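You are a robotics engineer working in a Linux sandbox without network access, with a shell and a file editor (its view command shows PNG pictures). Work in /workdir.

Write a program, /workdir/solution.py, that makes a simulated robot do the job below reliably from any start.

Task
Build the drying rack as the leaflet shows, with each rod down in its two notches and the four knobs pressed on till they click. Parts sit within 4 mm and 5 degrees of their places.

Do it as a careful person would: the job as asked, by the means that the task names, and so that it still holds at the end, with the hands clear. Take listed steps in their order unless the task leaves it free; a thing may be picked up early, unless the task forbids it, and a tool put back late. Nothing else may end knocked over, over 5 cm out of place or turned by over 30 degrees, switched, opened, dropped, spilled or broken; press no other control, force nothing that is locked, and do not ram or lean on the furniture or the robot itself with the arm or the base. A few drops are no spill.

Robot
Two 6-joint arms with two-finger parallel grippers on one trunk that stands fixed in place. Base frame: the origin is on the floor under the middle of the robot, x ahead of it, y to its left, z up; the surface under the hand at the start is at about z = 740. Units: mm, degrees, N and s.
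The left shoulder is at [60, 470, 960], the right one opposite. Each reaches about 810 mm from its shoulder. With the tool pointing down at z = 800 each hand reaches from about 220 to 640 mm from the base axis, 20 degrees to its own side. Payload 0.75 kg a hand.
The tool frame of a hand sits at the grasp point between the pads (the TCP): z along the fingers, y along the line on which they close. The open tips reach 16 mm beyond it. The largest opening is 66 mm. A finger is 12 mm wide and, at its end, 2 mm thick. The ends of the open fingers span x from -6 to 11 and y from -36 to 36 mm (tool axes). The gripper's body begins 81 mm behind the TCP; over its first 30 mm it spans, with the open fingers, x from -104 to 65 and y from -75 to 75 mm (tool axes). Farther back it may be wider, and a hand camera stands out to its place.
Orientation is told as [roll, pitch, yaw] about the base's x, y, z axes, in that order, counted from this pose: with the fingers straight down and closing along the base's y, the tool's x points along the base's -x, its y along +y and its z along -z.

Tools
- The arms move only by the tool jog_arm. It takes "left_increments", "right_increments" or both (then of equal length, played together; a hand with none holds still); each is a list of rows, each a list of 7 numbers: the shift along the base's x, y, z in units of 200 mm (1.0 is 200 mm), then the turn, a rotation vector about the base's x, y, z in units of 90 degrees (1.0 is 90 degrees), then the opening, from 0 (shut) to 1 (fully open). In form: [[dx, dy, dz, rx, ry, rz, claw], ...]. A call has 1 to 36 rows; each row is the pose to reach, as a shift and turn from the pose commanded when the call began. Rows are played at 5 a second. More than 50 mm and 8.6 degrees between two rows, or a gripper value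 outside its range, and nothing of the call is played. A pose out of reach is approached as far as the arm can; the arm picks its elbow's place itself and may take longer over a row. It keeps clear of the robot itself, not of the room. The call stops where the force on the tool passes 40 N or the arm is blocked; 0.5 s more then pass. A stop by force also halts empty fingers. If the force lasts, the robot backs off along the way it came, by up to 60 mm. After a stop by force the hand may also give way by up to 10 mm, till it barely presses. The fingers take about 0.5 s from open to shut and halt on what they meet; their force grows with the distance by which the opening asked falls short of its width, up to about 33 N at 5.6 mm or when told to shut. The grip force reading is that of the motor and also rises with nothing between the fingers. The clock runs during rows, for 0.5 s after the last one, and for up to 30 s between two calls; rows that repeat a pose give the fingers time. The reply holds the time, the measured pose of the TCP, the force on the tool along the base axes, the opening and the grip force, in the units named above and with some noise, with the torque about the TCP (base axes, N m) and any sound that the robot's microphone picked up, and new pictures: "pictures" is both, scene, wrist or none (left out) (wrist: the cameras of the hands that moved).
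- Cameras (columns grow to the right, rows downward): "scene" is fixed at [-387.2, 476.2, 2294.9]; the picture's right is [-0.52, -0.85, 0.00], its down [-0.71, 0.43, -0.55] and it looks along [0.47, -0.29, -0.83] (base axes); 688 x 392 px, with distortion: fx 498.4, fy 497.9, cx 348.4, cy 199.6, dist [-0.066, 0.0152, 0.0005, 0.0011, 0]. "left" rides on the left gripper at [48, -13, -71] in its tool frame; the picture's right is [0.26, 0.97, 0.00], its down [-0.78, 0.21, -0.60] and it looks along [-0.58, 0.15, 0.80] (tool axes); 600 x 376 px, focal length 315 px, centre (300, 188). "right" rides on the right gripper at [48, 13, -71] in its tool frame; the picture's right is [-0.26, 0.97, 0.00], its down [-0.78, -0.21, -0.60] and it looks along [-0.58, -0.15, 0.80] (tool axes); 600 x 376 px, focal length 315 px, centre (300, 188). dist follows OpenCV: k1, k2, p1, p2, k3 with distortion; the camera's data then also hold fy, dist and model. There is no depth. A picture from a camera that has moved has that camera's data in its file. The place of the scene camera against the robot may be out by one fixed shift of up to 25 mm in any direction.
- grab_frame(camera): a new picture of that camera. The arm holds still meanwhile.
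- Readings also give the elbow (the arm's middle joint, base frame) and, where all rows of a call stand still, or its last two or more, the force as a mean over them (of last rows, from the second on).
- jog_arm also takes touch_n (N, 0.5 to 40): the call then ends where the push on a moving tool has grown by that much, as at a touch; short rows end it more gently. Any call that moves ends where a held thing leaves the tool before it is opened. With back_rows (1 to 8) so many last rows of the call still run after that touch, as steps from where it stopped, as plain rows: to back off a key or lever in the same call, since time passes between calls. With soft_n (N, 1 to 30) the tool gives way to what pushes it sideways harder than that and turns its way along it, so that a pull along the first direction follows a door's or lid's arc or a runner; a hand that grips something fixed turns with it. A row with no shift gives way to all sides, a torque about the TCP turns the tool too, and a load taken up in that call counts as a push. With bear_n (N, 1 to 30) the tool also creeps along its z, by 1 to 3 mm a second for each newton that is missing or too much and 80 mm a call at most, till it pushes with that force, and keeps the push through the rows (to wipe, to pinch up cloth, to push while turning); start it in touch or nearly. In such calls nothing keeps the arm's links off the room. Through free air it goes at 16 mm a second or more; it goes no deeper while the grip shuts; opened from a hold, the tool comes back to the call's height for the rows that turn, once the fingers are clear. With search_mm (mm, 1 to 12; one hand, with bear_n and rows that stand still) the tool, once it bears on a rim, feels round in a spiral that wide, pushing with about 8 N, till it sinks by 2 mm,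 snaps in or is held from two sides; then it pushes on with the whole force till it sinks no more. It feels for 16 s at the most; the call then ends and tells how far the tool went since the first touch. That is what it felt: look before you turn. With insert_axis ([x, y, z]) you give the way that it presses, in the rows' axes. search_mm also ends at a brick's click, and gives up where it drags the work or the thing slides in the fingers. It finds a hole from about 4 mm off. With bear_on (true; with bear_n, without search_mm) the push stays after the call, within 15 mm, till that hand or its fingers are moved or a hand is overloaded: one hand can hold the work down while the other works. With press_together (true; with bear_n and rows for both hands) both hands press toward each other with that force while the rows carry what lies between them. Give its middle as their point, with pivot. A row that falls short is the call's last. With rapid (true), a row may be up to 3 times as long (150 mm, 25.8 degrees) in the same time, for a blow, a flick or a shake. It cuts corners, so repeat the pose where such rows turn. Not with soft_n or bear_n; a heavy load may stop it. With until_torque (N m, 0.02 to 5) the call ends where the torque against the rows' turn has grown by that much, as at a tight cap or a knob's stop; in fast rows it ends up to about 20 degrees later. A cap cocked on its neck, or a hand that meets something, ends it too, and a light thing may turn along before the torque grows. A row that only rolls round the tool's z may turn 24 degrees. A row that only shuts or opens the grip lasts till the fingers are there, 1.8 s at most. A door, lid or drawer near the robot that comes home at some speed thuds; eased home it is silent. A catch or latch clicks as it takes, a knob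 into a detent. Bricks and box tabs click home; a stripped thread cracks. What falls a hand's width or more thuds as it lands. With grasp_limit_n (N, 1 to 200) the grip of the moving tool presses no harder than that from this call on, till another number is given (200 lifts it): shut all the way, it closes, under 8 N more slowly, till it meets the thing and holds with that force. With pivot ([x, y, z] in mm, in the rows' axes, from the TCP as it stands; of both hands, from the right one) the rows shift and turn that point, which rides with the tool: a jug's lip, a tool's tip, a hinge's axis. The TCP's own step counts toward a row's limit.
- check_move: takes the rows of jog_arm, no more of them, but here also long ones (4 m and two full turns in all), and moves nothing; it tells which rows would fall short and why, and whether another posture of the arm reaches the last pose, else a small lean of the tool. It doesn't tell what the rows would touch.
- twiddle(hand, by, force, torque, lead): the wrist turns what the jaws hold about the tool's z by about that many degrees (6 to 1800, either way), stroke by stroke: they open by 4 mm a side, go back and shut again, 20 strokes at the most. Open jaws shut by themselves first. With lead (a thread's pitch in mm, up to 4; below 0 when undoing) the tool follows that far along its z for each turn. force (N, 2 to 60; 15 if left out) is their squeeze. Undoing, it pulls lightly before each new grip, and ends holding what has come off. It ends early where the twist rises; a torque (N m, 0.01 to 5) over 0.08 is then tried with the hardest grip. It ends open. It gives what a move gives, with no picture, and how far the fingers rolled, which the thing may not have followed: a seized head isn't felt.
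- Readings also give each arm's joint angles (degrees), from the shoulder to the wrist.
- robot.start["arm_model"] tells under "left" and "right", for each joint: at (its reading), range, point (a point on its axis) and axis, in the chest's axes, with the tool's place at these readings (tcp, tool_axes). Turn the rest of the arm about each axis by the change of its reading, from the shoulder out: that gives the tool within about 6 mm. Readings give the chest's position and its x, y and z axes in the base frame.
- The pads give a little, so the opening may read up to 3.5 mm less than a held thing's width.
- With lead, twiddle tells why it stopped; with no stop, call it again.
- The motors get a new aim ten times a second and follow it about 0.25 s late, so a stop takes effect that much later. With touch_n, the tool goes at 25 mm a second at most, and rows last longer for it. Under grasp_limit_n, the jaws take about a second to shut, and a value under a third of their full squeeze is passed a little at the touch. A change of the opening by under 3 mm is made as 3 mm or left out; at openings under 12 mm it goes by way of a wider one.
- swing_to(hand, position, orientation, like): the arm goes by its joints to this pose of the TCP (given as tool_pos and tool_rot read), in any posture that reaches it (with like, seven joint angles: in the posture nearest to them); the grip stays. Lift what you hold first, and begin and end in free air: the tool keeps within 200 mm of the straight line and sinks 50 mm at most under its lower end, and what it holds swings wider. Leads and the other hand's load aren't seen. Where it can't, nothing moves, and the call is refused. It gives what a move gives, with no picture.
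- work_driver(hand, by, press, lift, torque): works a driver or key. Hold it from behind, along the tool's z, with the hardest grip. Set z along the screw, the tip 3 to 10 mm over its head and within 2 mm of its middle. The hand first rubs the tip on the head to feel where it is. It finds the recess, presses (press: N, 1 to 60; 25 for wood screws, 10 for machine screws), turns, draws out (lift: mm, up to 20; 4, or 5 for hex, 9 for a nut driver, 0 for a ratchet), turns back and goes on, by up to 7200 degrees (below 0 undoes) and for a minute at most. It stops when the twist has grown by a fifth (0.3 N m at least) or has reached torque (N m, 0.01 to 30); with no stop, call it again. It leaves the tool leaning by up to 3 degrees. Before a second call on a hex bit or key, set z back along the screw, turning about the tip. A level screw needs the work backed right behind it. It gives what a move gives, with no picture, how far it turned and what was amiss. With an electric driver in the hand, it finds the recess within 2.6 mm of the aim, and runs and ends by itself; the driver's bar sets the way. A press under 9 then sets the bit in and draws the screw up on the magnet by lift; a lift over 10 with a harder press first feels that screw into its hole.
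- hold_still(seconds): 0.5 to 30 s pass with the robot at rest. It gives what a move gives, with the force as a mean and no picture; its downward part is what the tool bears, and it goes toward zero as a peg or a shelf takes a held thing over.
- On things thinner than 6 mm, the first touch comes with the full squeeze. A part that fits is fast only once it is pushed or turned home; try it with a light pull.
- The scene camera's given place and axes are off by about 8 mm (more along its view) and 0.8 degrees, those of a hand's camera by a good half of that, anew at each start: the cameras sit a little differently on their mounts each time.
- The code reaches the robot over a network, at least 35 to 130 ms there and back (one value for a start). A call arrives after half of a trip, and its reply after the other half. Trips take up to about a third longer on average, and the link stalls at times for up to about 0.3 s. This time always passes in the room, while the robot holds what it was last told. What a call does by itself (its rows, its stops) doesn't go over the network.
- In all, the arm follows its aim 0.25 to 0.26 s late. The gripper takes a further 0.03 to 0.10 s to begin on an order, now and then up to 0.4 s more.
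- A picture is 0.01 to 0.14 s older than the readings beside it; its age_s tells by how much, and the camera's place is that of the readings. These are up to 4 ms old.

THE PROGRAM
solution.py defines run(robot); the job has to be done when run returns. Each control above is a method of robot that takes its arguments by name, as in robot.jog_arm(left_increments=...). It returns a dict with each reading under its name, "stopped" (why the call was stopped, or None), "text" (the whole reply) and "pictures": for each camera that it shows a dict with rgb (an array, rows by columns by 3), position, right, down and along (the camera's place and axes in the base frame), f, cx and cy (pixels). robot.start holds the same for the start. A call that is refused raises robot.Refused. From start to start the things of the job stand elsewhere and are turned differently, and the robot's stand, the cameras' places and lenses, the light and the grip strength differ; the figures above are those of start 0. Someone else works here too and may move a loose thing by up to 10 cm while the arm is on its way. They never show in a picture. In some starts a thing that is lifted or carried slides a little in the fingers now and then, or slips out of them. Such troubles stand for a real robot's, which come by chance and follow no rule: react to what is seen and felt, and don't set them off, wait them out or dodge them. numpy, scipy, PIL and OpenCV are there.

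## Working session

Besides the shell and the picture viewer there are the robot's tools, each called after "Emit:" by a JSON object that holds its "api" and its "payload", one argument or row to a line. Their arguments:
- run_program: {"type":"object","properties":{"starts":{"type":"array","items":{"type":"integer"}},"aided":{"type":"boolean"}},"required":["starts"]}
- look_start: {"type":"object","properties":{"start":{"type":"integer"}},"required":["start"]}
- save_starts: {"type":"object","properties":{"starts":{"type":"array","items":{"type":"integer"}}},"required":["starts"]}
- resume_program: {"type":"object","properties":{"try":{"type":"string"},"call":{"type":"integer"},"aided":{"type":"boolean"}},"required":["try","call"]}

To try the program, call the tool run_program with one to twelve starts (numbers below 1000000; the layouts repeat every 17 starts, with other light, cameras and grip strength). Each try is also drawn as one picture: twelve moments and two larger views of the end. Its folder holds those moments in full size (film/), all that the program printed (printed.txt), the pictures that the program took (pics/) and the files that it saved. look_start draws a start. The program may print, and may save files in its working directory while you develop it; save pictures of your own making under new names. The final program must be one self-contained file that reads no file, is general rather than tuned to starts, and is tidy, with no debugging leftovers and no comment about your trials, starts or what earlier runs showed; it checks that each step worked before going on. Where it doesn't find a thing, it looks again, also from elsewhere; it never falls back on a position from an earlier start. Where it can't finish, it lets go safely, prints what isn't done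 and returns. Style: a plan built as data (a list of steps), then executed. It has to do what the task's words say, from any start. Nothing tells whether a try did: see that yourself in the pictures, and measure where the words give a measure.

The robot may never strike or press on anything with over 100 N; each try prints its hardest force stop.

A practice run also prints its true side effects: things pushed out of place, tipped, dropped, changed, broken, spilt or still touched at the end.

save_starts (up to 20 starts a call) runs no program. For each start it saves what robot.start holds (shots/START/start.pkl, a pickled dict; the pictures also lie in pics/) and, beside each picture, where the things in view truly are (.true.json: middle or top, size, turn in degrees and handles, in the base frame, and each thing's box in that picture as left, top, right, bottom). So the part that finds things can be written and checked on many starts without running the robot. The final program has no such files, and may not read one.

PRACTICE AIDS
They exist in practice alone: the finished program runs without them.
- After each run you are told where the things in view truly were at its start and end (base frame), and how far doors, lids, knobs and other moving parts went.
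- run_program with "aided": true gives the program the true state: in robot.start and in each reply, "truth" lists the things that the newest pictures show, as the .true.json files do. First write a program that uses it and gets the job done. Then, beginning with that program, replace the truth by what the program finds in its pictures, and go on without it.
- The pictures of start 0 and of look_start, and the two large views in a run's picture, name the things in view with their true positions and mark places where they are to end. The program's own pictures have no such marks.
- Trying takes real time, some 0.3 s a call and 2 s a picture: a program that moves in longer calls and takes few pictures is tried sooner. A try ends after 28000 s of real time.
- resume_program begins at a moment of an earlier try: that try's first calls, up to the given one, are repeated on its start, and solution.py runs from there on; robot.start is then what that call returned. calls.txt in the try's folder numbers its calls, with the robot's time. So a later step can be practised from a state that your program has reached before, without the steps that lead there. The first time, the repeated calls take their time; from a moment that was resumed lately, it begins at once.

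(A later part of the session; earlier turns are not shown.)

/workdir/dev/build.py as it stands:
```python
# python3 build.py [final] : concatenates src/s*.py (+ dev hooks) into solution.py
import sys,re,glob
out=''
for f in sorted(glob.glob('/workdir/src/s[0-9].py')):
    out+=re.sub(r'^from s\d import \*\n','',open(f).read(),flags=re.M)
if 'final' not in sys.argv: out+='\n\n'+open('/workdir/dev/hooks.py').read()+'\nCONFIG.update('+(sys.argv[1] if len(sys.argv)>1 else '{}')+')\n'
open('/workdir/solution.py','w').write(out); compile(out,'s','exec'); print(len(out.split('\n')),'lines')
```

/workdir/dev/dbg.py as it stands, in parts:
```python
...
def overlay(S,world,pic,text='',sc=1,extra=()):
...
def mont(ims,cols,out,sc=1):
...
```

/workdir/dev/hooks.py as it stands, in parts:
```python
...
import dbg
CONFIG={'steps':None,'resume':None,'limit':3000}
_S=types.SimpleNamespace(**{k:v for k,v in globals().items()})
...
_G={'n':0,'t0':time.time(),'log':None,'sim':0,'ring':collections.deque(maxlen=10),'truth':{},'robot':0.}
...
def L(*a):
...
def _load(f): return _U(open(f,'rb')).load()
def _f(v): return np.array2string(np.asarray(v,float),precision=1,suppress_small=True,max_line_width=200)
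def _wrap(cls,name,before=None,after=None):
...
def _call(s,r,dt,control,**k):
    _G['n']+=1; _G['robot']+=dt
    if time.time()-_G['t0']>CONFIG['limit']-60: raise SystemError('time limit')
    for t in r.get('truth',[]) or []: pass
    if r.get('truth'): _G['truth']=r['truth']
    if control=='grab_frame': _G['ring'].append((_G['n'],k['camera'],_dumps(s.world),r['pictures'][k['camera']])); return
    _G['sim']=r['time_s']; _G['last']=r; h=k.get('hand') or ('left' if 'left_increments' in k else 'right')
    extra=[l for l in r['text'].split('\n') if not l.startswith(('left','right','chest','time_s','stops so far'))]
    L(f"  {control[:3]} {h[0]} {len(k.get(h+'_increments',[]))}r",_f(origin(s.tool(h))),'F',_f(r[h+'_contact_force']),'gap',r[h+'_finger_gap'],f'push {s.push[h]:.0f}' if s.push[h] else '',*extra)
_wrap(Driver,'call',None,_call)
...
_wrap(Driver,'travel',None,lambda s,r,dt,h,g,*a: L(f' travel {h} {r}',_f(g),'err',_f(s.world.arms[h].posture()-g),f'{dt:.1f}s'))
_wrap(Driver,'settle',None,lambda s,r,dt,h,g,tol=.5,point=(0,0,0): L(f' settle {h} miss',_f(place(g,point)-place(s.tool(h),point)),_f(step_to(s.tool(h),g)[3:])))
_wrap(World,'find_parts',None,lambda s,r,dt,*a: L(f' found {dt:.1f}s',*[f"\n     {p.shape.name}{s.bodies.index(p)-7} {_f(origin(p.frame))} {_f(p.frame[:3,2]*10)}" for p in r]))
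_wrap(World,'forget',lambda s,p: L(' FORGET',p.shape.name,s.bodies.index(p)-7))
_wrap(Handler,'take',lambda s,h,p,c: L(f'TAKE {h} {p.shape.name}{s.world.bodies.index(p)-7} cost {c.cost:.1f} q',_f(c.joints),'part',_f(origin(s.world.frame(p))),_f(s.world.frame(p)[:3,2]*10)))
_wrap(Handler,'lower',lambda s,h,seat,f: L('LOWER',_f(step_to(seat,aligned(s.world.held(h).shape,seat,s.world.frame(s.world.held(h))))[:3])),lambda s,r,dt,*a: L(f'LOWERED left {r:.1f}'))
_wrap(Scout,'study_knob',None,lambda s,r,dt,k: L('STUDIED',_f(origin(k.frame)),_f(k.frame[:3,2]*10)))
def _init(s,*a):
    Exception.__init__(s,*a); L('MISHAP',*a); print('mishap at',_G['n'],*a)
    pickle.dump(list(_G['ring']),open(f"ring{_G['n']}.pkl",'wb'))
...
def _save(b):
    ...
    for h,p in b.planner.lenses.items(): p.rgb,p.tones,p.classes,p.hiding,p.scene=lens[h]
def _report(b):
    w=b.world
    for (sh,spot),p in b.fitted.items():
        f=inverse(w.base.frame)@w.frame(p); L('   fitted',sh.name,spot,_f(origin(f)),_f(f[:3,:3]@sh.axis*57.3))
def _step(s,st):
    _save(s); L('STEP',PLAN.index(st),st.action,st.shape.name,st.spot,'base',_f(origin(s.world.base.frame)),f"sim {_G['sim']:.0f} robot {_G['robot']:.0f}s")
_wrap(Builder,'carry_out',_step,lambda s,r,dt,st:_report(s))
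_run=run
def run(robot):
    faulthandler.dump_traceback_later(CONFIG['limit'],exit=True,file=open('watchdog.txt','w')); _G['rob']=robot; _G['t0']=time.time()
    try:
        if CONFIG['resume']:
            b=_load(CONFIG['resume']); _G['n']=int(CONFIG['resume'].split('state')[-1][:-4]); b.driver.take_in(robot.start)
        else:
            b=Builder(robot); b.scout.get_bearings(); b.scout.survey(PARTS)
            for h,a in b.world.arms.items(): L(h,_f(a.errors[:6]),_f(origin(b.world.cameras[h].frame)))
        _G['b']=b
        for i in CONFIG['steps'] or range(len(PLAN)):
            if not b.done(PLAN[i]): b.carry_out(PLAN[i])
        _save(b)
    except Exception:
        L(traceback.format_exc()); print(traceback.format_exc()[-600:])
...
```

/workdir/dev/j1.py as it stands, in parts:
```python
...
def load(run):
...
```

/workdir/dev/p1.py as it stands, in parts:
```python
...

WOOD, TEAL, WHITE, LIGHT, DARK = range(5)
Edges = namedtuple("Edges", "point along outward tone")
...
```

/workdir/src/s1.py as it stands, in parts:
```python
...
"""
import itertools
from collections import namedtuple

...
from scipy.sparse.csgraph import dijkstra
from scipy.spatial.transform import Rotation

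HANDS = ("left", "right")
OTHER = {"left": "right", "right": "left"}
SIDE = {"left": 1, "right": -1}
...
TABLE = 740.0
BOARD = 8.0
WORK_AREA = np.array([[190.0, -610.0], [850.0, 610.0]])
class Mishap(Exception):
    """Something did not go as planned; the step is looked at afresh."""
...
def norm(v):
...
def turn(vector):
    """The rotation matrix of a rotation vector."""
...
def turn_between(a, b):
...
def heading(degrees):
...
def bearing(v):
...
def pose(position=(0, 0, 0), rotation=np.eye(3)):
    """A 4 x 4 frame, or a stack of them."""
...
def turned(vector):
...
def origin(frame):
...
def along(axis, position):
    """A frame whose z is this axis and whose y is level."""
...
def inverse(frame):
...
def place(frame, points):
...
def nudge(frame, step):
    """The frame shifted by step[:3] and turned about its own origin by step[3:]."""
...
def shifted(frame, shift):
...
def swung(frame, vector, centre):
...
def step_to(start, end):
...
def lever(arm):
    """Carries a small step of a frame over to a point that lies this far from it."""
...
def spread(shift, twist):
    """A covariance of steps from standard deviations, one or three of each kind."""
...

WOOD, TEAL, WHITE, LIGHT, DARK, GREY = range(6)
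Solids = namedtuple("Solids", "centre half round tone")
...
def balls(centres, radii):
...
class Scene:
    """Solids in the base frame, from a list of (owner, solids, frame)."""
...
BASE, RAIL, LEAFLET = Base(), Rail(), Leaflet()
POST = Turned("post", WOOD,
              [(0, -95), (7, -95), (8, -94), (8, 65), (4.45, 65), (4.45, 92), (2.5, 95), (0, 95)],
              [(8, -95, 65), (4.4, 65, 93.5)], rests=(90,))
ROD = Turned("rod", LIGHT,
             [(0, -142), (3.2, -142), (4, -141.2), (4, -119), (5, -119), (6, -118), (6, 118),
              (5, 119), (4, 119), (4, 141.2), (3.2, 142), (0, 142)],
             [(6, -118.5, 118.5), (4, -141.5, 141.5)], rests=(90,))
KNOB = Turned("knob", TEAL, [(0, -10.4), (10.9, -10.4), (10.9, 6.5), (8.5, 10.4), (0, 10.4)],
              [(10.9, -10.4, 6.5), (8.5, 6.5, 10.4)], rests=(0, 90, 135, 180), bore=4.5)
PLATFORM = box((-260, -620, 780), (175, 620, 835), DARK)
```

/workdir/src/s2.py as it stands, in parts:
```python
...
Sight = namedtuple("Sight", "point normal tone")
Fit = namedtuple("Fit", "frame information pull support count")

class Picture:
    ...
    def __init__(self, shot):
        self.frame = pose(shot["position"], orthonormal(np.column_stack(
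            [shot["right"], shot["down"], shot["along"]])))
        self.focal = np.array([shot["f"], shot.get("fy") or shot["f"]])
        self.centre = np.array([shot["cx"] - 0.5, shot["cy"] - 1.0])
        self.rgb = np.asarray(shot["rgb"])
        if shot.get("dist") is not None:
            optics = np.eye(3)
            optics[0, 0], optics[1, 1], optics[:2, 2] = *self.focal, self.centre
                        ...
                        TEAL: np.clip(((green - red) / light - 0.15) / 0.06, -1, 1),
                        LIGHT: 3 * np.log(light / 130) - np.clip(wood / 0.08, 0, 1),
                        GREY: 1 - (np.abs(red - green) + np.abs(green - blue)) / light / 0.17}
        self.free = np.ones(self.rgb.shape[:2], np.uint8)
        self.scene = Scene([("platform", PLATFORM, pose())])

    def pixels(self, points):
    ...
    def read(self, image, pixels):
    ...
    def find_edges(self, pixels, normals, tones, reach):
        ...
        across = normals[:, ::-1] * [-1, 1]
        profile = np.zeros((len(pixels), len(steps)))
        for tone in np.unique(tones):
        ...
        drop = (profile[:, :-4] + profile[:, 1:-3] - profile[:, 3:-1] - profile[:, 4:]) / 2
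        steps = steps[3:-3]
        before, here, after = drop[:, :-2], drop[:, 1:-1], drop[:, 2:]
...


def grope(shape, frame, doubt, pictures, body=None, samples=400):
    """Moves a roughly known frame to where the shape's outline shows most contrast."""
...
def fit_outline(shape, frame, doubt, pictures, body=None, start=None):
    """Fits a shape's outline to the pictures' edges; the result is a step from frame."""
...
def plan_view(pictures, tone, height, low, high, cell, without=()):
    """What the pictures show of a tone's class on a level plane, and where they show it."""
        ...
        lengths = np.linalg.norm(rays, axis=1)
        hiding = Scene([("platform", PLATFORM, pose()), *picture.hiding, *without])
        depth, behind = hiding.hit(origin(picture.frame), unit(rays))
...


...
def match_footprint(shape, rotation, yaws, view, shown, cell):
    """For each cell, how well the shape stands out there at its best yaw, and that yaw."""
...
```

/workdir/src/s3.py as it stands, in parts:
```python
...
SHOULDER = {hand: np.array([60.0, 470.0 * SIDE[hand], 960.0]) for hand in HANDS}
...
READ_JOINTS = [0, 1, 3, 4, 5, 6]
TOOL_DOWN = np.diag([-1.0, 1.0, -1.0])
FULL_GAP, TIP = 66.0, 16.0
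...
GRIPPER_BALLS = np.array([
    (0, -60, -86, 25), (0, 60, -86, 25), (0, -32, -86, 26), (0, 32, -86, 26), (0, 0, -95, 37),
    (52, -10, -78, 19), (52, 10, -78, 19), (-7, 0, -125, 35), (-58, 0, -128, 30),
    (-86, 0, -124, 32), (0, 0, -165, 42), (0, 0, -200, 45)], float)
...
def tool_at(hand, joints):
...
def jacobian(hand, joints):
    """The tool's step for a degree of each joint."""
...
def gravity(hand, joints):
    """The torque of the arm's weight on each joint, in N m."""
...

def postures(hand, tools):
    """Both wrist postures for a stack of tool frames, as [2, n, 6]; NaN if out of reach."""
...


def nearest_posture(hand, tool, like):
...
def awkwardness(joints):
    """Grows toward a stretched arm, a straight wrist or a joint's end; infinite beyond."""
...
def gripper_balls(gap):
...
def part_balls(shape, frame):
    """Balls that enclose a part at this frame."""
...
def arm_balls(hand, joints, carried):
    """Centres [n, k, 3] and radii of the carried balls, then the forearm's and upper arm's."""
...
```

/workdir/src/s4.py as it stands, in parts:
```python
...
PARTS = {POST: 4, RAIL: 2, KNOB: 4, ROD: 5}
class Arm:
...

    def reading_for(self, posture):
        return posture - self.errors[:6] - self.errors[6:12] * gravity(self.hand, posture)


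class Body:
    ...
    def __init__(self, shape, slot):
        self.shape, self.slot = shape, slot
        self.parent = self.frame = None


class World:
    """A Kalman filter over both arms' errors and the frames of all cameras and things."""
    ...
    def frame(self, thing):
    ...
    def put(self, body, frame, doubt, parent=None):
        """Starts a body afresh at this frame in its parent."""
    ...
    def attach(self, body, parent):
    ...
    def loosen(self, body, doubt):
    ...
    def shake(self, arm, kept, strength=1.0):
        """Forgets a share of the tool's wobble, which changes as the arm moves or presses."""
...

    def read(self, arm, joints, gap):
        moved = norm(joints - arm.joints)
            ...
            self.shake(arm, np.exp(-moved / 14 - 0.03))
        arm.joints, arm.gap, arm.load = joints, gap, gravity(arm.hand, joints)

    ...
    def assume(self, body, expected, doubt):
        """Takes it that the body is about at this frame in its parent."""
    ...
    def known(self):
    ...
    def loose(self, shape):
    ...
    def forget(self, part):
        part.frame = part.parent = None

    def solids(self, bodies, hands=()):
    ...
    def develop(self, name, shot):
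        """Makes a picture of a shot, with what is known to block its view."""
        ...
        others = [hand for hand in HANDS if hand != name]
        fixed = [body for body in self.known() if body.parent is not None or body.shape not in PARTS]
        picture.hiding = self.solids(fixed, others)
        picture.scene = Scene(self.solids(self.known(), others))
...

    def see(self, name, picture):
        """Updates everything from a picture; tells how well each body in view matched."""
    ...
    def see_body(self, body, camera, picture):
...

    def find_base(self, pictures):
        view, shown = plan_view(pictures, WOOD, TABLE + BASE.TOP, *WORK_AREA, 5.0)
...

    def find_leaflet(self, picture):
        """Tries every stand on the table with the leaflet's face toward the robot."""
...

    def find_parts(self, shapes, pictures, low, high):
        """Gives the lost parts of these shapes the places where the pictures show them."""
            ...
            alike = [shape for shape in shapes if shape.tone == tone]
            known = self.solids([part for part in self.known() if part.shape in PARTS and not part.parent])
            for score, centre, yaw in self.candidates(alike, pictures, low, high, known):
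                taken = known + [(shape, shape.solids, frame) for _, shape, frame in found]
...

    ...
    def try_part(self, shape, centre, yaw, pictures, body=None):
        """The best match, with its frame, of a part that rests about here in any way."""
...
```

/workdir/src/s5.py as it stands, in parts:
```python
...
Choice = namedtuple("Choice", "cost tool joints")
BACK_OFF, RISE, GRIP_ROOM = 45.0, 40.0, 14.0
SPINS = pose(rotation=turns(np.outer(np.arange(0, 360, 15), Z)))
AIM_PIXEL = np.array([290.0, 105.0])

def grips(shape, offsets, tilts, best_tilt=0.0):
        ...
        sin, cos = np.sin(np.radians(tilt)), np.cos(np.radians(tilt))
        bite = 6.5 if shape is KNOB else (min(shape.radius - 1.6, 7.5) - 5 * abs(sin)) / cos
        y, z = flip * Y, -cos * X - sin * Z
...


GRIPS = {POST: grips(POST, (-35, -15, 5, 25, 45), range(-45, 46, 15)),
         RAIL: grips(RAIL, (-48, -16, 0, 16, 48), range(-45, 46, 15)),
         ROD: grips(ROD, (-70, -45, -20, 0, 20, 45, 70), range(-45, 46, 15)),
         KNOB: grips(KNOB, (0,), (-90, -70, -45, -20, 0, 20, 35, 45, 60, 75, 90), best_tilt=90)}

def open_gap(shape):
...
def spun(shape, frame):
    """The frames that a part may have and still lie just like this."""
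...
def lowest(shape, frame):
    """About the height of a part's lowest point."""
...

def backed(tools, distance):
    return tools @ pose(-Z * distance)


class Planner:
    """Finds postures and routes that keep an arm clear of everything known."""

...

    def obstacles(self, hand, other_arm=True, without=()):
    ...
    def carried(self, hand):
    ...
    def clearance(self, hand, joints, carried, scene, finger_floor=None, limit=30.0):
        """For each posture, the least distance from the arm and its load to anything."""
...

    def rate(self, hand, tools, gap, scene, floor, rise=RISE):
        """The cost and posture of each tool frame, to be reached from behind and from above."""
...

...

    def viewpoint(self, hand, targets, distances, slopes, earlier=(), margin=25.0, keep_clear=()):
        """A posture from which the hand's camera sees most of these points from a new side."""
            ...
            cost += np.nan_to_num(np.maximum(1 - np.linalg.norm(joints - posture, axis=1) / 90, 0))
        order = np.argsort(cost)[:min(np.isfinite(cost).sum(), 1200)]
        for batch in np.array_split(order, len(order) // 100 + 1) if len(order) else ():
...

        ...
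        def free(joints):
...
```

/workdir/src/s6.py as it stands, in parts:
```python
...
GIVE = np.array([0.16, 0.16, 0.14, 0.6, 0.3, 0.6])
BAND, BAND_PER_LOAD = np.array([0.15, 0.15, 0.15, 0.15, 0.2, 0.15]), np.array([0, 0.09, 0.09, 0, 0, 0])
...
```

```bash
cd /workdir; python3 dev/j4.py runs/014
```

```text
cart               4 lat rms [ 2.81  1.67  1.28  1.22  0.94  0.61  0.83] z [ 2.00  2.51] rot [ 0.83  0.67] best 0.56
cart6              4 lat rms [ 1.95  1.00  0.58  0.82  0.92  0.88  0.71] z [ 2.50  1.33] rot [ 0.23  0.29] best 0.56
('all', 0, 1)      4 lat rms [ 1.02  0.73  1.12  0.89  0.77  1.12  0.56] z [ 0.34  0.48] rot [ 0.24  0.26] best 0.42
('all', 0.5, 1)    4 lat rms [ 1.19  0.68  1.21  0.74  1.63  0.91  0.55] z [ 0.63  1.30] rot [ 0.16  0.24] best 0.42
('all', 0.5, 3)    4 lat rms [ 1.05  0.63  0.58  0.56  1.14  0.75  0.26] z [ 0.46  0.21] rot [ 0.21  0.14] best 0.22
('sub', 0, 1)      4 lat rms [ 1.21  0.56  0.69  0.61  0.78  0.36  0.35] z [ 0.33  0.79] rot [ 0.83  0.79] best 0.33
('sub', 0.5, 1)    4 lat rms [ 1.02  1.02  0.78  1.07  0.83  0.65  0.97] z [ 1.19  1.53] rot [ 0.59  0.54] best 0.62
('sub', 1, 1)      4 lat rms [ 1.79  0.80  1.02  0.99  0.43  0.78  0.54] z [ 0.56  1.07] rot [ 1.02  0.89] best 0.41
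('sub', 0.5, 3)    4 lat rms [ 0.96  1.04  0.78  0.64  0.64  0.72  0.80] z [ 1.46  0.96] rot [ 0.69  0.74] best 0.52
0 [ 1.93  0.94  0.72  1.09  1.15  0.76  0.68]
1 [ 1.46  0.93  0.89  0.58  0.66  0.88  0.76]
2 [ 1.25  1.07  1.27  0.84  0.82  0.62  0.57]
3 [ 1.52  0.88  0.72  0.86  1.10  0.84  0.60]
```

```bash
cd /workdir; cat > dev/j5.py <<'E'
from j1 import *
import glob
ALL=[]
for run in ['011_start0','011_start3','011_start7','011_start12']:
  for hand in HANDS:
    R=[[] for _ in range(6)]
    for n,h,(q0,a0,t0),aims,q1,push,held,t1,dt,F in load(run):
        if h!=hand or push or len(aims)<6: continue
        g=gravity(h,q1); last=aims[-3]-aims[-4]
        for j in range(6):
            if abs(last[j])>.15 and abs(q1[j]-q0[j])>1.5: R[j].append((np.sign(last[j]),g[j],aims[-1][j]-q1[j])); ALL.append((j,)+R[j][-1]+(abs(last[j]),))
    out=''
    for j in range(6):
        s,g,e=np.array(R[j]).T; r=e+GIVE[j]*g-s*(BAND[j]+BAND_PER_LOAD[j]*abs(g))
        out+=f' | {r.mean():5.2f} {(r*s).mean():5.2f} {r.std():4.2f}'
    print(run,hand[0],out)
ALL=np.array(ALL)
for j in range(6):
    _,s,g,e,v=ALL[ALL[:,0]==j].T
    A=np.column_stack([-g,s,s*abs(g),1+0*s,s*np.minimum(v,4)]); x=np.linalg.lstsq(A,e,rcond=None)[0]; print(j,len(e),x,(A@x-e).std().round(2),'g',g.min().round(1),g.max().round(1))
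E
cd dev; python3 j5.py; python3 - <<'E'
from j1 import *
for run in ['011_start0','011_start3','011_start7','011_start12']:
    for n,h,(q0,a0,t0),aims,q1,push,held,t1,dt,F in load(run):
        if dt>7: print(run,n,h,len(aims),round(dt,1),round(t1-t0,1),q0,q1)
E
```

```text
011_start0 l  |  0.02 -0.08 0.27 | -0.12  0.03 0.24 |  0.18  0.00 0.30 |  0.04  0.01 0.33 | -0.09  0.01 0.22 | -0.04 -0.05 0.42
011_start0 r  |  0.01 -0.10 0.22 | -0.03  0.01 0.36 |  0.14 -0.21 0.67 |  0.12  0.01 0.26 | -0.05 -0.02 0.29 | -0.03 -0.04 0.39
011_start3 l  |  0.05 -0.07 0.17 |  0.06  0.04 0.21 | -0.16 -0.11 0.29 | -0.00  0.04 0.15 |  0.09 -0.03 0.24 | -0.02  0.01 0.22
011_start3 r  |  0.02 -0.11 0.19 |  0.01 -0.06 0.27 | -0.01 -0.15 0.46 | -0.05 -0.07 0.18 | -0.06  0.13 0.21 |  0.05 -0.06 0.23
011_start7 l  |  0.02 -0.10 0.20 | -0.00  0.00 0.16 | -0.05 -0.10 0.32 |  0.03  0.04 0.23 | -0.02 -0.03 0.19 | -0.10  0.03 0.31
011_start7 r  | -3.20  3.15 12.84 | -0.86  1.01 3.83 | -0.83  0.88 3.32 | -5.88  5.82 23.96 |  4.41  4.41 18.19 |  4.17  4.21 17.67
011_start12 l  |  0.02 -0.09 0.14 | -0.04 -0.05 0.17 |  0.03 -0.14 0.25 | -0.05 -0.00 0.21 | -0.07 -0.01 0.23 | -0.01  0.06 0.27
011_start12 r  |  0.01 -0.14 0.26 | -0.02  0.02 0.22 |  0.06 -0.00 0.31 | -0.00 -0.04 0.27 |  0.01  0.04 0.23 |  0.02 -0.13 0.37
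0 179 [ 0.00 -0.60 -0.00 -0.31  0.41] 4.04 g 0.0 0.0
1 193 [ 0.13  0.46  0.06 -0.24 -0.03] 1.21 g 0.9 9.0
2 185 [ 0.76 -1.71  0.68  2.01 -0.04] 1.12 g 2.3 3.7
3 170 [ 0.73  0.98 -7.42 -0.67  0.56] 7.9 g -0.4 0.4
4 188 [ 1.90 -0.40 -0.84  0.48  0.51] 5.72 g -0.4 0.4
5 184 [-14.80  -0.67   9.32   0.44   0.36] 5.77 g -0.1 0.1
011_start0 62 left 16 16.0 28.1 [ 22.89  21.14  82.07 -42.36  71.23 -40.91] [  1.29 -28.41 112.50  -3.08  77.85   0.56]
011_start0 81 right 30 7.8 12.4 [  19.24   11.20  100.33  -49.67   47.63 -137.38] [ -0.23 -27.73 112.29  -0.58  79.27  -4.17]
011_start3 60 left 16 13.4 23.6 [ 21.15  20.65  81.66 -40.11  72.02 -41.77] [ -0.31 -27.92 112.34  -0.22  77.60  -0.23]
011_start7 61 left 16 14.0 25.8 [ 22.48  19.96  82.29 -40.59  73.54 -43.24] [  0.60 -27.90 111.70  -1.24  80.58  -1.13]
011_start7 101 left 44 8.7 10.3 [-51.55  23.38 110.20  75.54  55.49  73.60] [ 11.22  43.68  59.62 -55.44  93.81 -76.14]
011_start12 61 left 16 12.8 23.2 [ 21.87  20.28  83.55 -39.15  71.69 -42.07] [  0.52 -28.19 112.67   0.05  78.94  -0.45]
```

```bash
cd /workdir/dev; python3 - <<'E'
from j1 import *
cross=0
for run in ['011_start0','011_start3','011_start7','011_start12']:
    for n,h,(q0,a0,t0),aims,q1,push,held,t1,dt,F in load(run):
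        bad=np.abs(aims[-1]-q1).max()>4; near=np.abs(aims[:,4]).min()
        if bad or near<12:
            k=np.abs(aims[:,4]).argmin()
            print(run,n,h,len(aims),'BAD' if bad else 'ok',round(t1-t0,1),q0.round(),q1.round(),aims[-1].round(),'at0',aims[k].round(),(aims[min(k+1,len(aims)-1)]-aims[k]).round(1))
E
grep -n "swi" -B2 -A2 ../runs/011_start7/dev.txt | tail -22 | cut -c1-200
```

```text
011_start0 15 left 28 ok 6.4 [-35.00  43.00  70.00 -39.00  64.00 118.00] [ -83.00   51.00   47.00 -148.00  -84.00   66.00] [ -83.00   51.00   46.00 -148.00  -85.00   66.00] at0 [-56.00  46.00  59.00 -87.00  -2.00  95.00] [-1.90  0.30 -0.90 -4.30 -5.90 -2.10]
011_start0 18 left 39 ok 9.3 [ -83.00   51.00   47.00 -148.00  -84.00   66.00] [-57.00  45.00  53.00   4.00  71.00 140.00] [-57.00  42.00  53.00   4.00  71.00 140.00] at0 [-68.00  45.00  50.00 -63.00   2.00 107.00] [ 0.70 -0.20  0.20  4.20  4.30  2.10]
011_start0 31 right 20 ok 4.8 [  29.00   42.00   71.00   34.00   76.00 -118.00] [  69.00   20.00  112.00  133.00  -29.00 -109.00] [  69.00   18.00  112.00  134.00  -30.00 -110.00] at0 [  57.00   24.00  100.00  105.00    1.00 -112.00] [ 2.30 -1.30  2.40  5.80 -6.20  0.40]
011_start0 33 right 11 ok 3.0 [  69.00   20.00  112.00  133.00  -29.00 -109.00] [ 38.00  17.00 120.00  67.00  30.00 -69.00] [ 38.00  15.00 121.00  67.00  30.00 -69.00] at0 [ 53.00  17.00 116.00 100.00   0.00 -89.00] [-3.80 -0.30  1.00 -8.20  7.40  5.00]
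011_start0 40 right 42 ok 9.9 [  45.00   41.00   60.00   13.00   73.00  121.00] [  29.00   49.00   59.00 -145.00  -79.00   20.00] [  29.00   49.00   58.00 -145.00  -79.00   21.00] at0 [ 37.00  44.00  58.00 -65.00  -1.00  72.00] [-0.40  0.20 -0.00 -4.00 -3.90 -2.60]
011_start0 42 right 35 ok 8.1 [  29.00   49.00   59.00 -145.00  -79.00   20.00] [ -0.00 -28.00 112.00  -1.00  79.00  -4.00] [ -0.00 -29.00 112.00  -0.00  79.00  -4.00] at0 [ 14.00   9.00  85.00 -73.00   0.00   8.00] [-0.90 -2.40  1.70  4.50  4.90 -0.80]
011_start0 203 left 28 ok 6.4 [-20.00  53.00  59.00   4.00  34.00 -30.00] [  2.00  57.00  62.00 101.00 -49.00  50.00] [  2.00  56.00  63.00 101.00 -50.00  50.00] at0 [-11.00  54.00  61.00  43.00   0.00   2.00] [ 0.90  0.20  0.10  3.80 -3.30  3.20]
011_start0 205 left 18 ok 4.7 [  2.00  57.00  62.00 101.00 -49.00  50.00] [-31.00  59.00  57.00  56.00  40.00 159.00] [-31.00  58.00  56.00  56.00  40.00 159.00] at0 [-15.00  57.00  59.00  77.00  -2.00 108.00] [-2.20  0.10 -0.30 -2.90  5.90  7.30]
011_start3 30 right 22 ok 5.1 [  27.00   35.00   77.00   37.00   68.00 -141.00] [  72.00   25.00  103.00  136.00  -32.00 -104.00] [  72.00   24.00  103.00  136.00  -33.00 -104.00] at0 [  58.00   26.00   95.00  105.00   -1.00 -115.00] [ 2.30 -0.50  1.30  5.20 -5.30  1.90]
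011_start3 32 right 32 ok 7.2 [  72.00   25.00  103.00  136.00  -32.00 -104.00] [  70.00   47.00   54.00  -34.00   79.00 -110.00] [  70.00   46.00   53.00  -34.00   79.00 -110.00] at0 [  71.00   31.00   89.00   89.00   -1.00 -106.00] [-0.10  0.70 -1.70 -5.80  3.80 -0.20]
011_start3 38 right 32 ok 7.1 [  34.00   56.00   46.00   34.00   84.00 -145.00] [ 85.00  42.00  67.00 136.00 -70.00 -44.00] [ 86.00  40.00  66.00 136.00 -70.00 -43.00] at0 [ 62.00  46.00  57.00  90.00  -1.00 -89.00] [ 1.80 -0.50  0.70  3.50 -5.30  3.50]
011_start3 40 right 29 ok 7.7 [ 85.00  42.00  67.00 136.00 -70.00 -44.00] [ -0.00 -28.00 112.00  -1.00  80.00   4.00] [ -0.00 -29.00 112.00  -1.00  80.00   3.00] at0 [ 46.00   8.00  87.00  73.00  -1.00 -22.00] [-3.30 -2.60  1.70 -5.20  5.70  1.80]
011_start7 15 left 25 ok 5.7 [-86.00  52.00  45.00  33.00  87.00 -72.00] [-40.00  40.00  78.00 132.00 -46.00 -29.00] [-40.00  38.00  77.00 132.00 -47.00 -30.00] at0 [-57.00  42.00  65.00  96.00   2.00 -45.00] [ 2.10 -0.50  1.50  4.50 -6.10  1.90]
011_start7 17 left 22 ok 5.3 [-40.00  40.00  78.00 132.00 -46.00 -29.00] [-70.00  14.00 112.00  24.00  24.00 -58.00] [-70.00  12.00 112.00  25.00  24.00 -58.00] at0 [-59.00  21.00  99.00  64.00  -2.00 -48.00] [-1.60 -1.30  1.80 -5.60  3.70 -1.50]
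011_start7 38 right 13 ok 3.4 [  29.00   12.00  125.00   51.00   37.00 -102.00] [ 80.00  -3.00 133.00 133.00 -37.00 -96.00] [ 80.00  -3.00 133.00 133.00 -37.00 -96.00] at0 [ 55.00   3.00 129.00  92.00  -0.00 -99.00] [ 5.10 -1.40  0.80  8.10 -7.40  0.60]
011_start7 40 right 20 BAD 2.7 [ 80.00  -3.00 133.00 133.00 -37.00 -96.00] [ 55.00 -10.00 126.00 104.00  -1.00 -78.00] [  1.00 -28.00 110.00  -1.00  79.00   1.00] at0 [ 57.00 -11.00 125.00  94.00  -3.00 -68.00] [-4.70 -1.40 -1.30 -7.80  6.80  5.70]
011_start12 13 left 22 ok 5.1 [-40.00  20.00 112.00 -45.00  26.00  96.00] [ -83.00   40.00   69.00 -143.00  -74.00   60.00] [ -83.00   40.00   68.00 -143.00  -74.00   60.00] at0 [-52.00  25.00 100.00 -71.00  -0.00  86.00] [-2.20  1.00 -2.30 -5.10 -5.30 -1.90]
011_start12 16 left 39 ok 9.0 [ -83.00   40.00   69.00 -143.00  -74.00   60.00] [-57.00  47.00  49.00  10.00  79.00 142.00] [-57.00  46.00  48.00  10.00  79.00 142.00] at0 [-70.00  43.00  59.00 -71.00  -1.00  99.00] [ 0.70  0.20 -0.50  4.20  4.20  2.30]
011_start12 18 left 27 ok 7.5 [-57.00  47.00  49.00  10.00  79.00 142.00] [-21.00  51.00  57.00 128.00 -80.00  22.00] [-21.00  50.00  57.00 128.00 -80.00  22.00] at0 [-38.00  48.00  53.00  69.00  -1.00  82.00] [ 1.50  0.20  0.30  4.90 -6.60 -5.00]
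011_start12 20 left 21 ok 4.9 [-21.00  51.00  57.00 128.00 -80.00  22.00] [-75.00   9.00 124.00  59.00  40.00 -35.00] [-75.00   8.00 123.00  59.00  40.00 -36.00] at0 [-57.00  21.00 101.00  82.00   0.00 -17.00] [-3.00 -2.20  3.70 -3.80  6.60 -3.20]
011_start12 39 right 17 ok 4.1 [ 82.00  48.00  53.00 -31.00  82.00  97.00] [ 36.00  24.00 119.00 -86.00 -38.00 120.00] [ 37.00  23.00 119.00 -85.00 -38.00 119.00] at0 [ 50.00  29.00 100.00 -70.00  -4.00 113.00] [-3.20 -1.60  4.70 -3.80 -8.60  1.60]
011_start12 41 right 22 ok 5.8 [ 36.00  24.00 119.00 -86.00 -38.00 120.00] [ -1.00 -28.00 112.00   3.00  77.00   0.00] [ -1.00 -29.00 111.00   3.00  77.00   0.00] at0 [ 25.00   6.00 116.00 -58.00  -2.00  82.00] [-1.90 -2.70 -0.40  4.60  6.00 -6.30]
1:[1 1s]   swi l 0r [ 332.6  470.1 1089.1] F [2.4 0.  1.2] gap 65.9 
2-[2 2s]   look left 
3:[3 4s]   swi r 0r [ 332.2 -469.5 1089.7] F [ 2.1 -0.1  2. ] gap 65.9 
4-[4 4s]   look right 
5-[5 5s]   look scene 
--
56-[39 73s]   look right bas-2:0.98 lea-1:0.84
57-[40 75s]   jog r 27r [ 326.5 -104.9 1049.4] F [-0.1  0.3 -0.1] gap 65.9 
58:[41 77s]   swi r 0r [ 332.3 -469.1 1089.9] F [ 0.1  0.  -1.8] gap 65.9 
59-[41 77s]  travel right True [  0. -28. 112.   0.  78.   0.] err [-0.1  0.4  0.5  0.4 -0.3 -0.4] 3.7s
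60-[42 77s]   look scene bas-2:1.00 lea-1:1.00
```

```bash
cd /workdir; ls runs/011_start7 runs/011_start7/pics | head -30; cat > dev/ring.py <<'E'
import sys,pickle,types,io; sys.path.insert(0,'/workdir/src'); sys.path.insert(0,'/workdir/dev')
import importlib,glob
S=importlib.import_module(sorted(glob.glob('/workdir/src/s[0-9].py'))[-1][-5:-3]); sys.modules['sol']=S
import dbg,numpy as np,cv2
SH={s.name:s for s in (S.BASE,S.LEAFLET,S.POST,S.RAIL,S.KNOB,S.ROD)}
class U(pickle.Unpickler):
    def persistent_load(s,p): return None if p=='robot' else SH[p]
def ring(run,n): return {k:(name,w,shot) for k,name,w,shot in pickle.load(open(f'/workdir/runs/{run}/ring{n}.pkl','rb'))}
def world(b): return U(io.BytesIO(b)).load()
def state(run,n): return U(open(f'/workdir/runs/{run}/state{n}.pkl','rb')).load()
E
cat > dev/k1.py <<'E'
from ring import *
ims=[]
for run,n,ks in (('011_start7',104,(91,95)),('011_start12',108,(99,108)),('011_start0',206,(198,206))):
    R=ring(run,n)
    for k in ks:
        name,wb,shot=R[k]; w=world(wb); p=w.develop(name,shot); m=w.see(name,p)
        kn=min([b for b in m if b.shape is S.KNOB],key=lambda b:S.norm(S.origin(w.frame(b))-S.origin(p.frame)))
        c=p.pixels(S.origin(w.frame(kn))).astype(int); print(k,round(m[kn],2),S.norm(S.origin(w.frame(kn))-S.origin(p.frame)).__round__(), p.rgb[c[1],c[0]],p.rgb[c[1]-55,c[0]])
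        p.free[:]=1; p.rgb=np.clip(p.rgb*1.8,0,255).astype(np.uint8); im=dbg.overlay(S,w,p,sc=3); c=c*3; im=cv2.copyMakeBorder(im,200,200,200,200,0)
        ims.append(im[c[1]:c[1]+400,c[0]:c[0]+400])
dbg.mont(ims,3,'/workdir/pics/k.png')
E
cd dev; python3 k1.py
```

```text
runs/011_start7:
calls.txt
dev.txt
film
film.png
joints.pkl
ov
pics
printed.txt
ring104.pkl
solution.py
state80.pkl
watchdog.txt

runs/011_start7/pics:
000_left.json
000_left.png
000_right.json
000_right.png
000_scene.json
000_scene.png
002_left.json
002_left.png
004_right.json
004_right.png
005_scene.json
005_scene.png
006_scene.json
006_scene.png
008_left.json
91 1.0 88 [44 40 36] [40 39 35]
95 0.42 90 [46 76 70] [29 28 27]
99 0.64 98 [ 66 105  93] [70 71 68]
108 0.55 96 [ 66 105  92] [113 111 101]
198 1.0 138 [ 61 110 100] [101 101  95]
206 0.94 175 [ 71 126 109] [116 114 103]
```

View /workdir/pics/k.png

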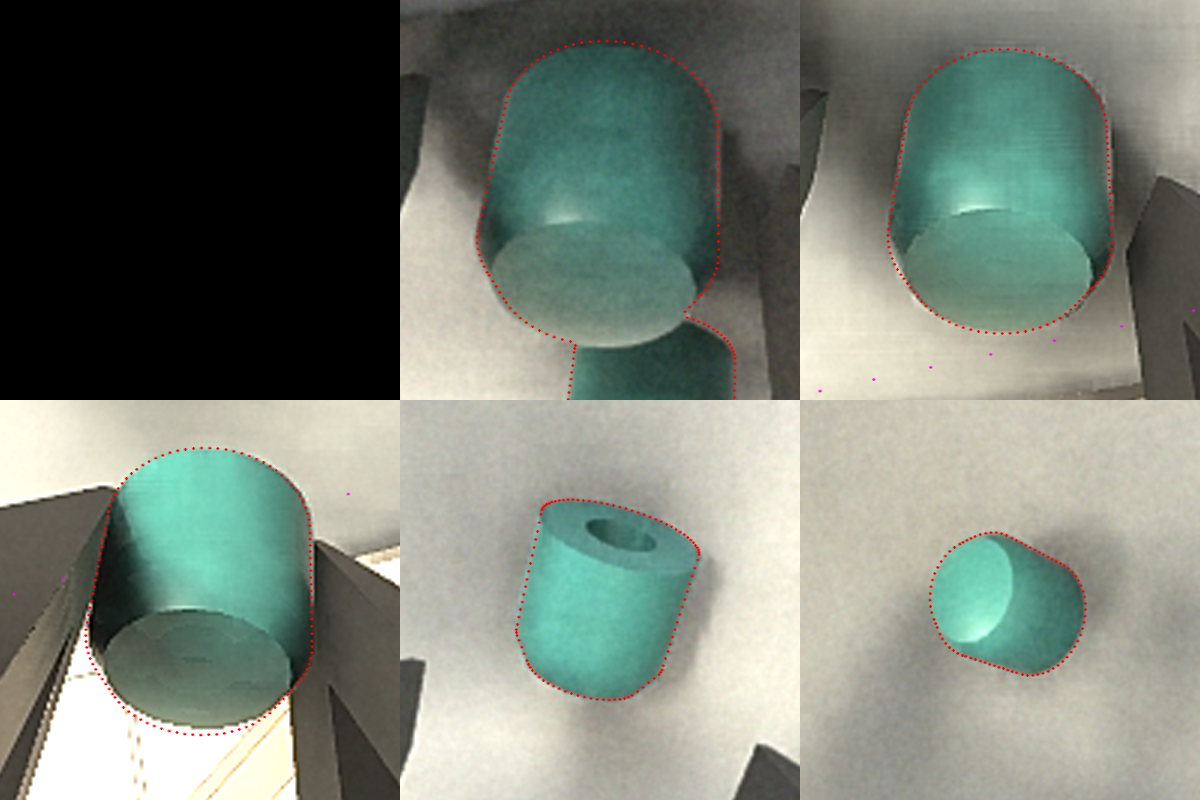

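```bash
cd /workdir; python3 - <<'E'
s=open('src/s2.py').read()
old=s[s.index("        profile = np.zeros((len(pixels), len(steps)))"):s.index("        steps = steps[3:-3]")]
new='''        drop = np.zeros((len(pixels), len(steps) - 4))

        def drops(tone, rows):
            grid = pixels[rows, None] + steps[:, None] * normals[rows, None]
            profile = sum(self.read(self.tones[tone], grid + k * across[rows, None]) for k in (-1, 0, 1))
            return (profile[:, :-4] + profile[:, 1:-3] - profile[:, 3:-1] - profile[:, 4:]) / 6

        for tone in np.unique(tones):
            rows = tones == tone
            drop[rows] = drops(tone, rows)
            if tone == TEAL:
                # The glossy plastic turns grey where it is seen at a slant.
                drop[rows] += GLOSS * np.minimum(np.abs(drops(LIGHT, rows)), CAP) * np.clip(drop[rows] / 3 + 0.7, 0, 1)
'''
s=s.replace(old,new).replace('Fit = namedtuple("Fit"','GLOSS, CAP = 0.4, 40\nFit = namedtuple("Fit"')
open('src/s2.py','w').write(s)
E
cat > dev/k2.py <<'E'
from ring import *
import s2
for G,C in ((0,40),(.3,40),(.5,30),(.8,25)):
    s2.GLOSS,s2.CAP=G,C; out=[];fp=[];st=[]
    for run,n in (('011_start7',104),('011_start12',108),('011_start0',206),('011_start3',113)):
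        for k,(name,wb,shot) in ring(run,n).items():
            w=world(wb); p=w.develop(name,shot); m=w.see(name,p)
            for b in m:
                if b.shape is S.KNOB and S.norm(S.origin(w.frame(b))-S.origin(p.frame))<200:
                    out.append(m[b])
                    for d in ((30,0,0),(0,-30,0),(8,0,0)):
                        f=S.fit_outline(S.KNOB,S.shifted(w.frame(b),np.array(d,float)),S.spread(1,2),[p],b)
                        if f.count>18: fp.append(f.support)
    print(G,C,len(out),np.sort(out)[:12].round(2),np.mean(out).round(3),'fp',np.sort(fp)[-8:].round(2),np.mean(fp).round(2))
E
cd dev; python3 k2.py
```

```text
0 40 57 [0.42 0.53 0.55 0.64 0.66 0.67 0.71 0.71 0.72 0.72 0.73 0.73] 0.872 fp [0.98 1.   1.   1.   1.   1.   1.   1.  ] 0.14
0.3 40 57 [0.73 0.82 0.85 0.86 0.92 0.93 0.94 0.96 0.96 0.96 0.97 0.97] 0.978 fp [1. 1. 1. 1. 1. 1. 1. 1.] 0.17
0.5 30 57 [0.81 0.83 0.84 0.84 0.93 0.97 0.97 0.97 0.97 0.97 0.98 0.98] 0.981 fp [1. 1. 1. 1. 1. 1. 1. 1.] 0.16
0.8 25 57 [0.69 0.81 0.83 0.93 0.96 0.96 0.97 0.97 0.98 0.98 0.98 0.98] 0.982 fp [1. 1. 1. 1. 1. 1. 1. 1.] 0.15
```

```bash
cd /workdir; cp -r src src_v1; python3 - <<'E'
import re
def sub(path,old,new,count=1):
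    s=open(path).read(); assert old in s,(path,old[:50]); open(path,'w').write(s.replace(old,new,count))
def between(path,a,b,new):
    s=open(path).read(); i=s.index(a); j=s.index(b,i) if b else len(s); open(path,'w').write(s[:i]+new+s[j:])
# s1
sub('src/s1.py','import itertools\nfrom collections import namedtuple','import functools\nimport itertools\nfrom collections import Counter, namedtuple')
sub('src/s1.py','from scipy.spatial.transform','from scipy.spatial.distance import cdist\nfrom scipy.spatial.transform')
sub('src/s1.py','WOOD, TEAL, WHITE, LIGHT, DARK, GREY = range(6)','WOOD, TEAL, WHITE, LIGHT, DARK = range(5)')
# s2
sub('src/s2.py','GLOSS, CAP = 0.4, 40\n','')
sub('src/s2.py','''                drop[rows] += GLOSS * np.minimum(np.abs(drops(LIGHT, rows)), CAP) * np.clip(drop[rows] / 3 + 0.7, 0, 1)''',
'''                shading = np.minimum(np.abs(drops(LIGHT, rows)), 30)
                drop[rows] += 0.4 * shading * np.clip(drop[rows] / 3 + 0.7, 0, 1)''')
sub('src/s2.py',''' - np.clip(wood / 0.08, 0, 1),
                        GREY: 1 - (np.abs(red - green) + np.abs(green - blue)) / light / 0.17}''',' - np.clip(wood / 0.08, 0, 1)}')
sub('src/s2.py','Scene([("platform", PLATFORM, pose()), *picture.hiding, *without])','Scene([*picture.hiding, *without])')
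sub('src/s2.py','''        self.scene = Scene([("platform", PLATFORM, pose())])''','''        self.hiding = [("platform", PLATFORM, pose())]
        self.scene = Scene(self.hiding)''')
# s3
sub('src/s3.py','''def postures(hand, tools):''','''def load(hand, joints, push):
    """The torque on each joint while the tool pushes down this hard."""
    return gravity(hand, joints) + (push and push * np.degrees(jacobian(hand, joints)[2]) / 1000)


def postures(hand, tools):''')
# s4
sub('src/s4.py','''    def reading_for(self, posture):
        return posture - self.errors[:6] - self.errors[6:12] * gravity(self.hand, posture)''','''    def reading_for(self, posture, push=0.0):
        return posture - self.errors[:6] - self.errors[6:12] * load(self.hand, posture, push)''')
sub('src/s4.py','''    def read(self, arm, joints, gap):''','''    def read(self, arm, joints, gap, push):''')
sub('src/s4.py','gap, gravity(arm.hand, joints)','gap, load(arm.hand, joints, push)')
sub('src/s4.py','''        self.parent = self.frame = None
''','''        self.parent = self.frame = self.last_seen = None
''')
sub('src/s4.py','''        part.frame = part.parent = None''','''        part.last_seen = origin(self.frame(part))
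        part.frame = part.parent = None''')
sub('src/s4.py','''        fixed = [body for body in self.known() if body.parent is not None or body.shape not in PARTS]
        picture.hiding = self.solids(fixed, others)''','''        aloft = [body for body in self.known() if body is self.leaflet or isinstance(body.parent, Arm)]
        picture.hiding = self.solids(aloft, others)''')
between('src/s4.py','    def find_base(','    def find_leaflet(','''    def find_base(self, picture):
        view, shown = plan_view([picture], WOOD, TABLE + BASE.TOP, *WORK_AREA, 5.0)
        score, yaws = match_footprint(BASE, np.eye(3), np.arange(-60, 61, 4), view, shown, 5.0)
        best = np.unravel_index(score.argmax(), score.shape)
        frame = pose([*(WORK_AREA[0] + 5.0 * np.array(best)), TABLE], turn(Z * yaws[best]))
        doubt = spread((10, 10, 5), (0.5, 0.5, 3))
        fit = fit_outline(BASE, grope(BASE, frame, doubt, [picture], self.base), doubt, [picture], self.base)
        if fit.support < 0.6 or fit.count < 50:
            return False
        self.put(self.base, frame, spread((25, 25, 0.05), (0.02, 0.02, 3)))
        self.see_body(self.base, self.cameras["scene"], picture)
        return True

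''')
sub('src/s4.py','''            known = self.solids([part for part in self.known() if part.shape in PARTS and not part.parent])
''','''            known = self.solids([body for body in self.known() if not isinstance(body.parent, Arm)])
''')
# s5
sub('src/s5.py','''BACK_OFF, RISE, GRIP_ROOM = 45.0, 40.0, 14.0
''','''Meeting = namedtuple("Meeting", "cost giver_joints choice")
BACK_OFF, RISE, GRIP_ROOM = 45.0, 40.0, 14.0
HANDOVER_COST = 9.0
''')
sub('src/s5.py','''AIM_PIXEL =''','''MEETING_FRAMES = pose(np.array([[(x, 0, z)] for x in (290, 390) for z in (930, 990, 1050, 1110)]),
                      Rotation.random(500, random_state=0).as_matrix()).reshape(-1, 4, 4)
AIM_PIXEL =''')
sub('src/s5.py','bite = 6.5 if shape is KNOB','bite = 5.0 if shape is KNOB')
sub('src/s5.py','(-90, -70, -45, -20, 0, 20, 35, 45, 60, 75, 90), best_tilt=90)}','range(-90, 91, 15), best_tilt=70)}')
sub('src/s5.py','''class Planner:''','''def all_grips(shape):
    """The grips at every spin about a round part's axis, as [spin, grip]."""
    return (SPINS if shape.round else pose()[None])[:, None] @ GRIPS[shape].tool


def passing_costs(shape, offer):
    """The cost of each of all_grips for a second hand, while the first holds by this one."""
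    swept = np.vstack([gripper_balls(open_gap(shape))]
                      + [GRIPPER_BALLS - [0, 0, back, 0] for back in (BACK_OFF / 2, BACK_OFF)])
    centres, radii = swept[:, :3], swept[:, 3]
    tools = inverse(offer) @ all_grips(shape)
    second = centres @ tools[..., :3, :3].swapaxes(-1, -2) + origin(tools)[..., None, :]
    room = (cdist(second.reshape(-1, 3), centres) - radii).min(1).reshape(second.shape[:-1])
    room = (room - radii).min(-1)
    return np.where(room > 2, HANDOVER_COST + GRIPS[shape].cost + (np.maximum(14 - room, 0) / 6) ** 2, np.inf)


@functools.cache
def passing_table(shape):
    """The cost of passing a part from each grip to each other, at the best spin."""
    return np.array([passing_costs(shape, offer).min(0) for offer in GRIPS[shape].tool])


class Planner:''')
between('src/s5.py','    def rate(self','    def viewpoint(','''    def rate(self, hand, tools, gap, scene, floor=None, rise=0.0, margin=1.5):
        """The cost and posture of each tool frame, to be reached from behind and from above."""
        stages = [tools, backed(tools, BACK_OFF / 3), backed(tools, BACK_OFF)]
        stages += [shifted(tools, Z * height) for height in (rise / 2, rise) if rise]
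        stages = np.array([postures(hand, stage) for stage in stages])
        costs = awkwardness(stages).max(0)
        costs[~(np.abs(stages - stages[0]).max((0, 3)) < 40)] = np.inf
        joints = stages[:, costs.argmin(0), np.arange(len(tools))]
        cost = costs.min(0)
        for stage in joints:
            open_ = np.flatnonzero(np.isfinite(cost))
            if len(open_):
                room = self.clearance(hand, stage[open_], gripper_balls(gap), scene, floor, margin + 10) - margin
                cost[open_] += np.where(room > 0, (np.maximum(5.5 - room, 0) / 4) ** 2, np.inf)
        return cost, joints[0]

    def best_for_each(self, hand, shape, frames, tools, scene, **limits):
        """For each of these grips, the best choice among the part's frames."""
        tools = frames[:, None] @ tools
        cost, joints = self.rate(hand, tools.reshape(-1, 4, 4), open_gap(shape), scene, **limits)
        cost, joints = cost.reshape(tools.shape[:2]), joints.reshape(tools.shape[:2] + (6,))
        best = cost.argmin(0), np.arange(tools.shape[1])
        return Choice(cost[best], tools[best], joints[best])

    def deliveries(self, hand, part, goals, tools, margin=1.5):
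        """For each of these grips, the best way to leave the part at one of the goal frames."""
        scene = Scene(self.obstacles(hand, other_arm=False, without=[part]))
        return self.best_for_each(hand, part.shape, goals, tools, scene,
                                  floor=TABLE + margin - 3, rise=RISE + 8, margin=margin)

    def delivery(self, part, goals):
        """The best way to leave a part, held as it is, at one of the goal frames."""
        choices = self.deliveries(part.parent.hand, part, goals, inverse(part.frame)[None], margin=-1.5)
        return Choice(*(column[0] for column in choices))

    def prospects(self, hand, part, goals):
        """For each hand and grip, what it costs to have this hand leave the part at a goal."""
        direct = self.deliveries(hand, part, goals, GRIPS[part.shape].tool).cost
        passed_once = (passing_table(part.shape) + direct).min(1)
        passed_twice = (passing_table(part.shape) + passed_once).min(1)
        return {hand: np.minimum(direct, passed_twice), OTHER[hand]: passed_once}, direct

    def pickups(self, hand, part):
        """For each grip, the best way to take the part from where it lies."""
        frame = self.world.frame(part)
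        scene = Scene(self.obstacles(hand, other_arm=False))
        choices = self.best_for_each(hand, part.shape, spun(part.shape, frame), GRIPS[part.shape].tool, scene,
                                     floor=max(TABLE - 1, lowest(part.shape, frame) - 0.3), rise=RISE)
        return choices._replace(cost=choices.cost + GRIPS[part.shape].cost)

    def meeting(self, giver, part, offer, prospects, frames=MEETING_FRAMES, margin=28.0):
        """Where a hand that holds a part by this grip offers it, and how the other takes it."""
        taker, shape = OTHER[giver], part.shape
        scene = Scene(self.obstacles(giver, other_arm=False, without=[part]))
        takes, take_costs = all_grips(shape).reshape(-1, 4, 4), (passing_costs(shape, offer) + prospects).ravel()
        chosen = cheapest(take_costs, 150)
        takes, take_costs = takes[chosen], take_costs[chosen]

        own = part_balls(shape, pose())
        centres = own[:, :3] @ frames[:, :3, :3].transpose(0, 2, 1) + origin(frames)[:, None]
        frames = frames[(scene.distance(centres, own[:, 3] + margin + 1) > own[:, 3] + margin).all(1)]
        if not len(frames) or not len(takes):
            return None
        offer_costs, offer_joints = self.rate(giver, frames @ offer, open_gap(shape), scene, margin=margin)
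        offer_costs += (origin(frames)[:, 2] - TABLE) / 200
        chosen = cheapest(offer_costs, 250)
        if not len(chosen):
            return None
        tools = (frames[chosen, None] @ takes).reshape(-1, 4, 4)
        costs = (offer_costs[chosen, None] + take_costs).ravel()
        offer_joints = np.repeat(offer_joints[chosen], len(takes), axis=0)
        chosen = cheapest(costs + awkwardness(postures(taker, tools)).min(0), 400)
        if not len(chosen):
            return None
        tools, offer_joints = tools[chosen], offer_joints[chosen]
        reach_costs, joints = self.rate(taker, tools, open_gap(shape), scene, margin=margin)
        costs = costs[chosen] + reach_costs
        gripper = gripper_balls(open_gap(shape))
        for best in cheapest(costs, 60):
            (first, radii), (second, _) = (arm_balls(hand, posture, gripper) for hand, posture in (
                (giver, offer_joints[best]), (taker, joints[best])))
            room = cdist(first[0], second[0]) - radii - radii[:, None]
            if min(room[len(gripper):].min(), room[:, len(gripper):].min()) > BACK_OFF + 10:
                return Meeting(costs[best], offer_joints[best], Choice(costs[best], tools[best], joints[best]))
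        return None

''')
sub('src/s5.py','''def backed(tools''','''def cheapest(costs, count):
    """The indices of so many of the lowest finite costs, the lowest first."""
    return np.argsort(costs)[:min(count, np.isfinite(costs).sum())]


def backed(tools''')
sub('src/s5.py','order = np.argsort(cost)[:min(np.isfinite(cost).sum(), 1200)]','order = cheapest(cost, 1200)')
E
cat > src/s6.py <<'E'
from s5 import *


# ---------------------------------------------------------------- driving the robot

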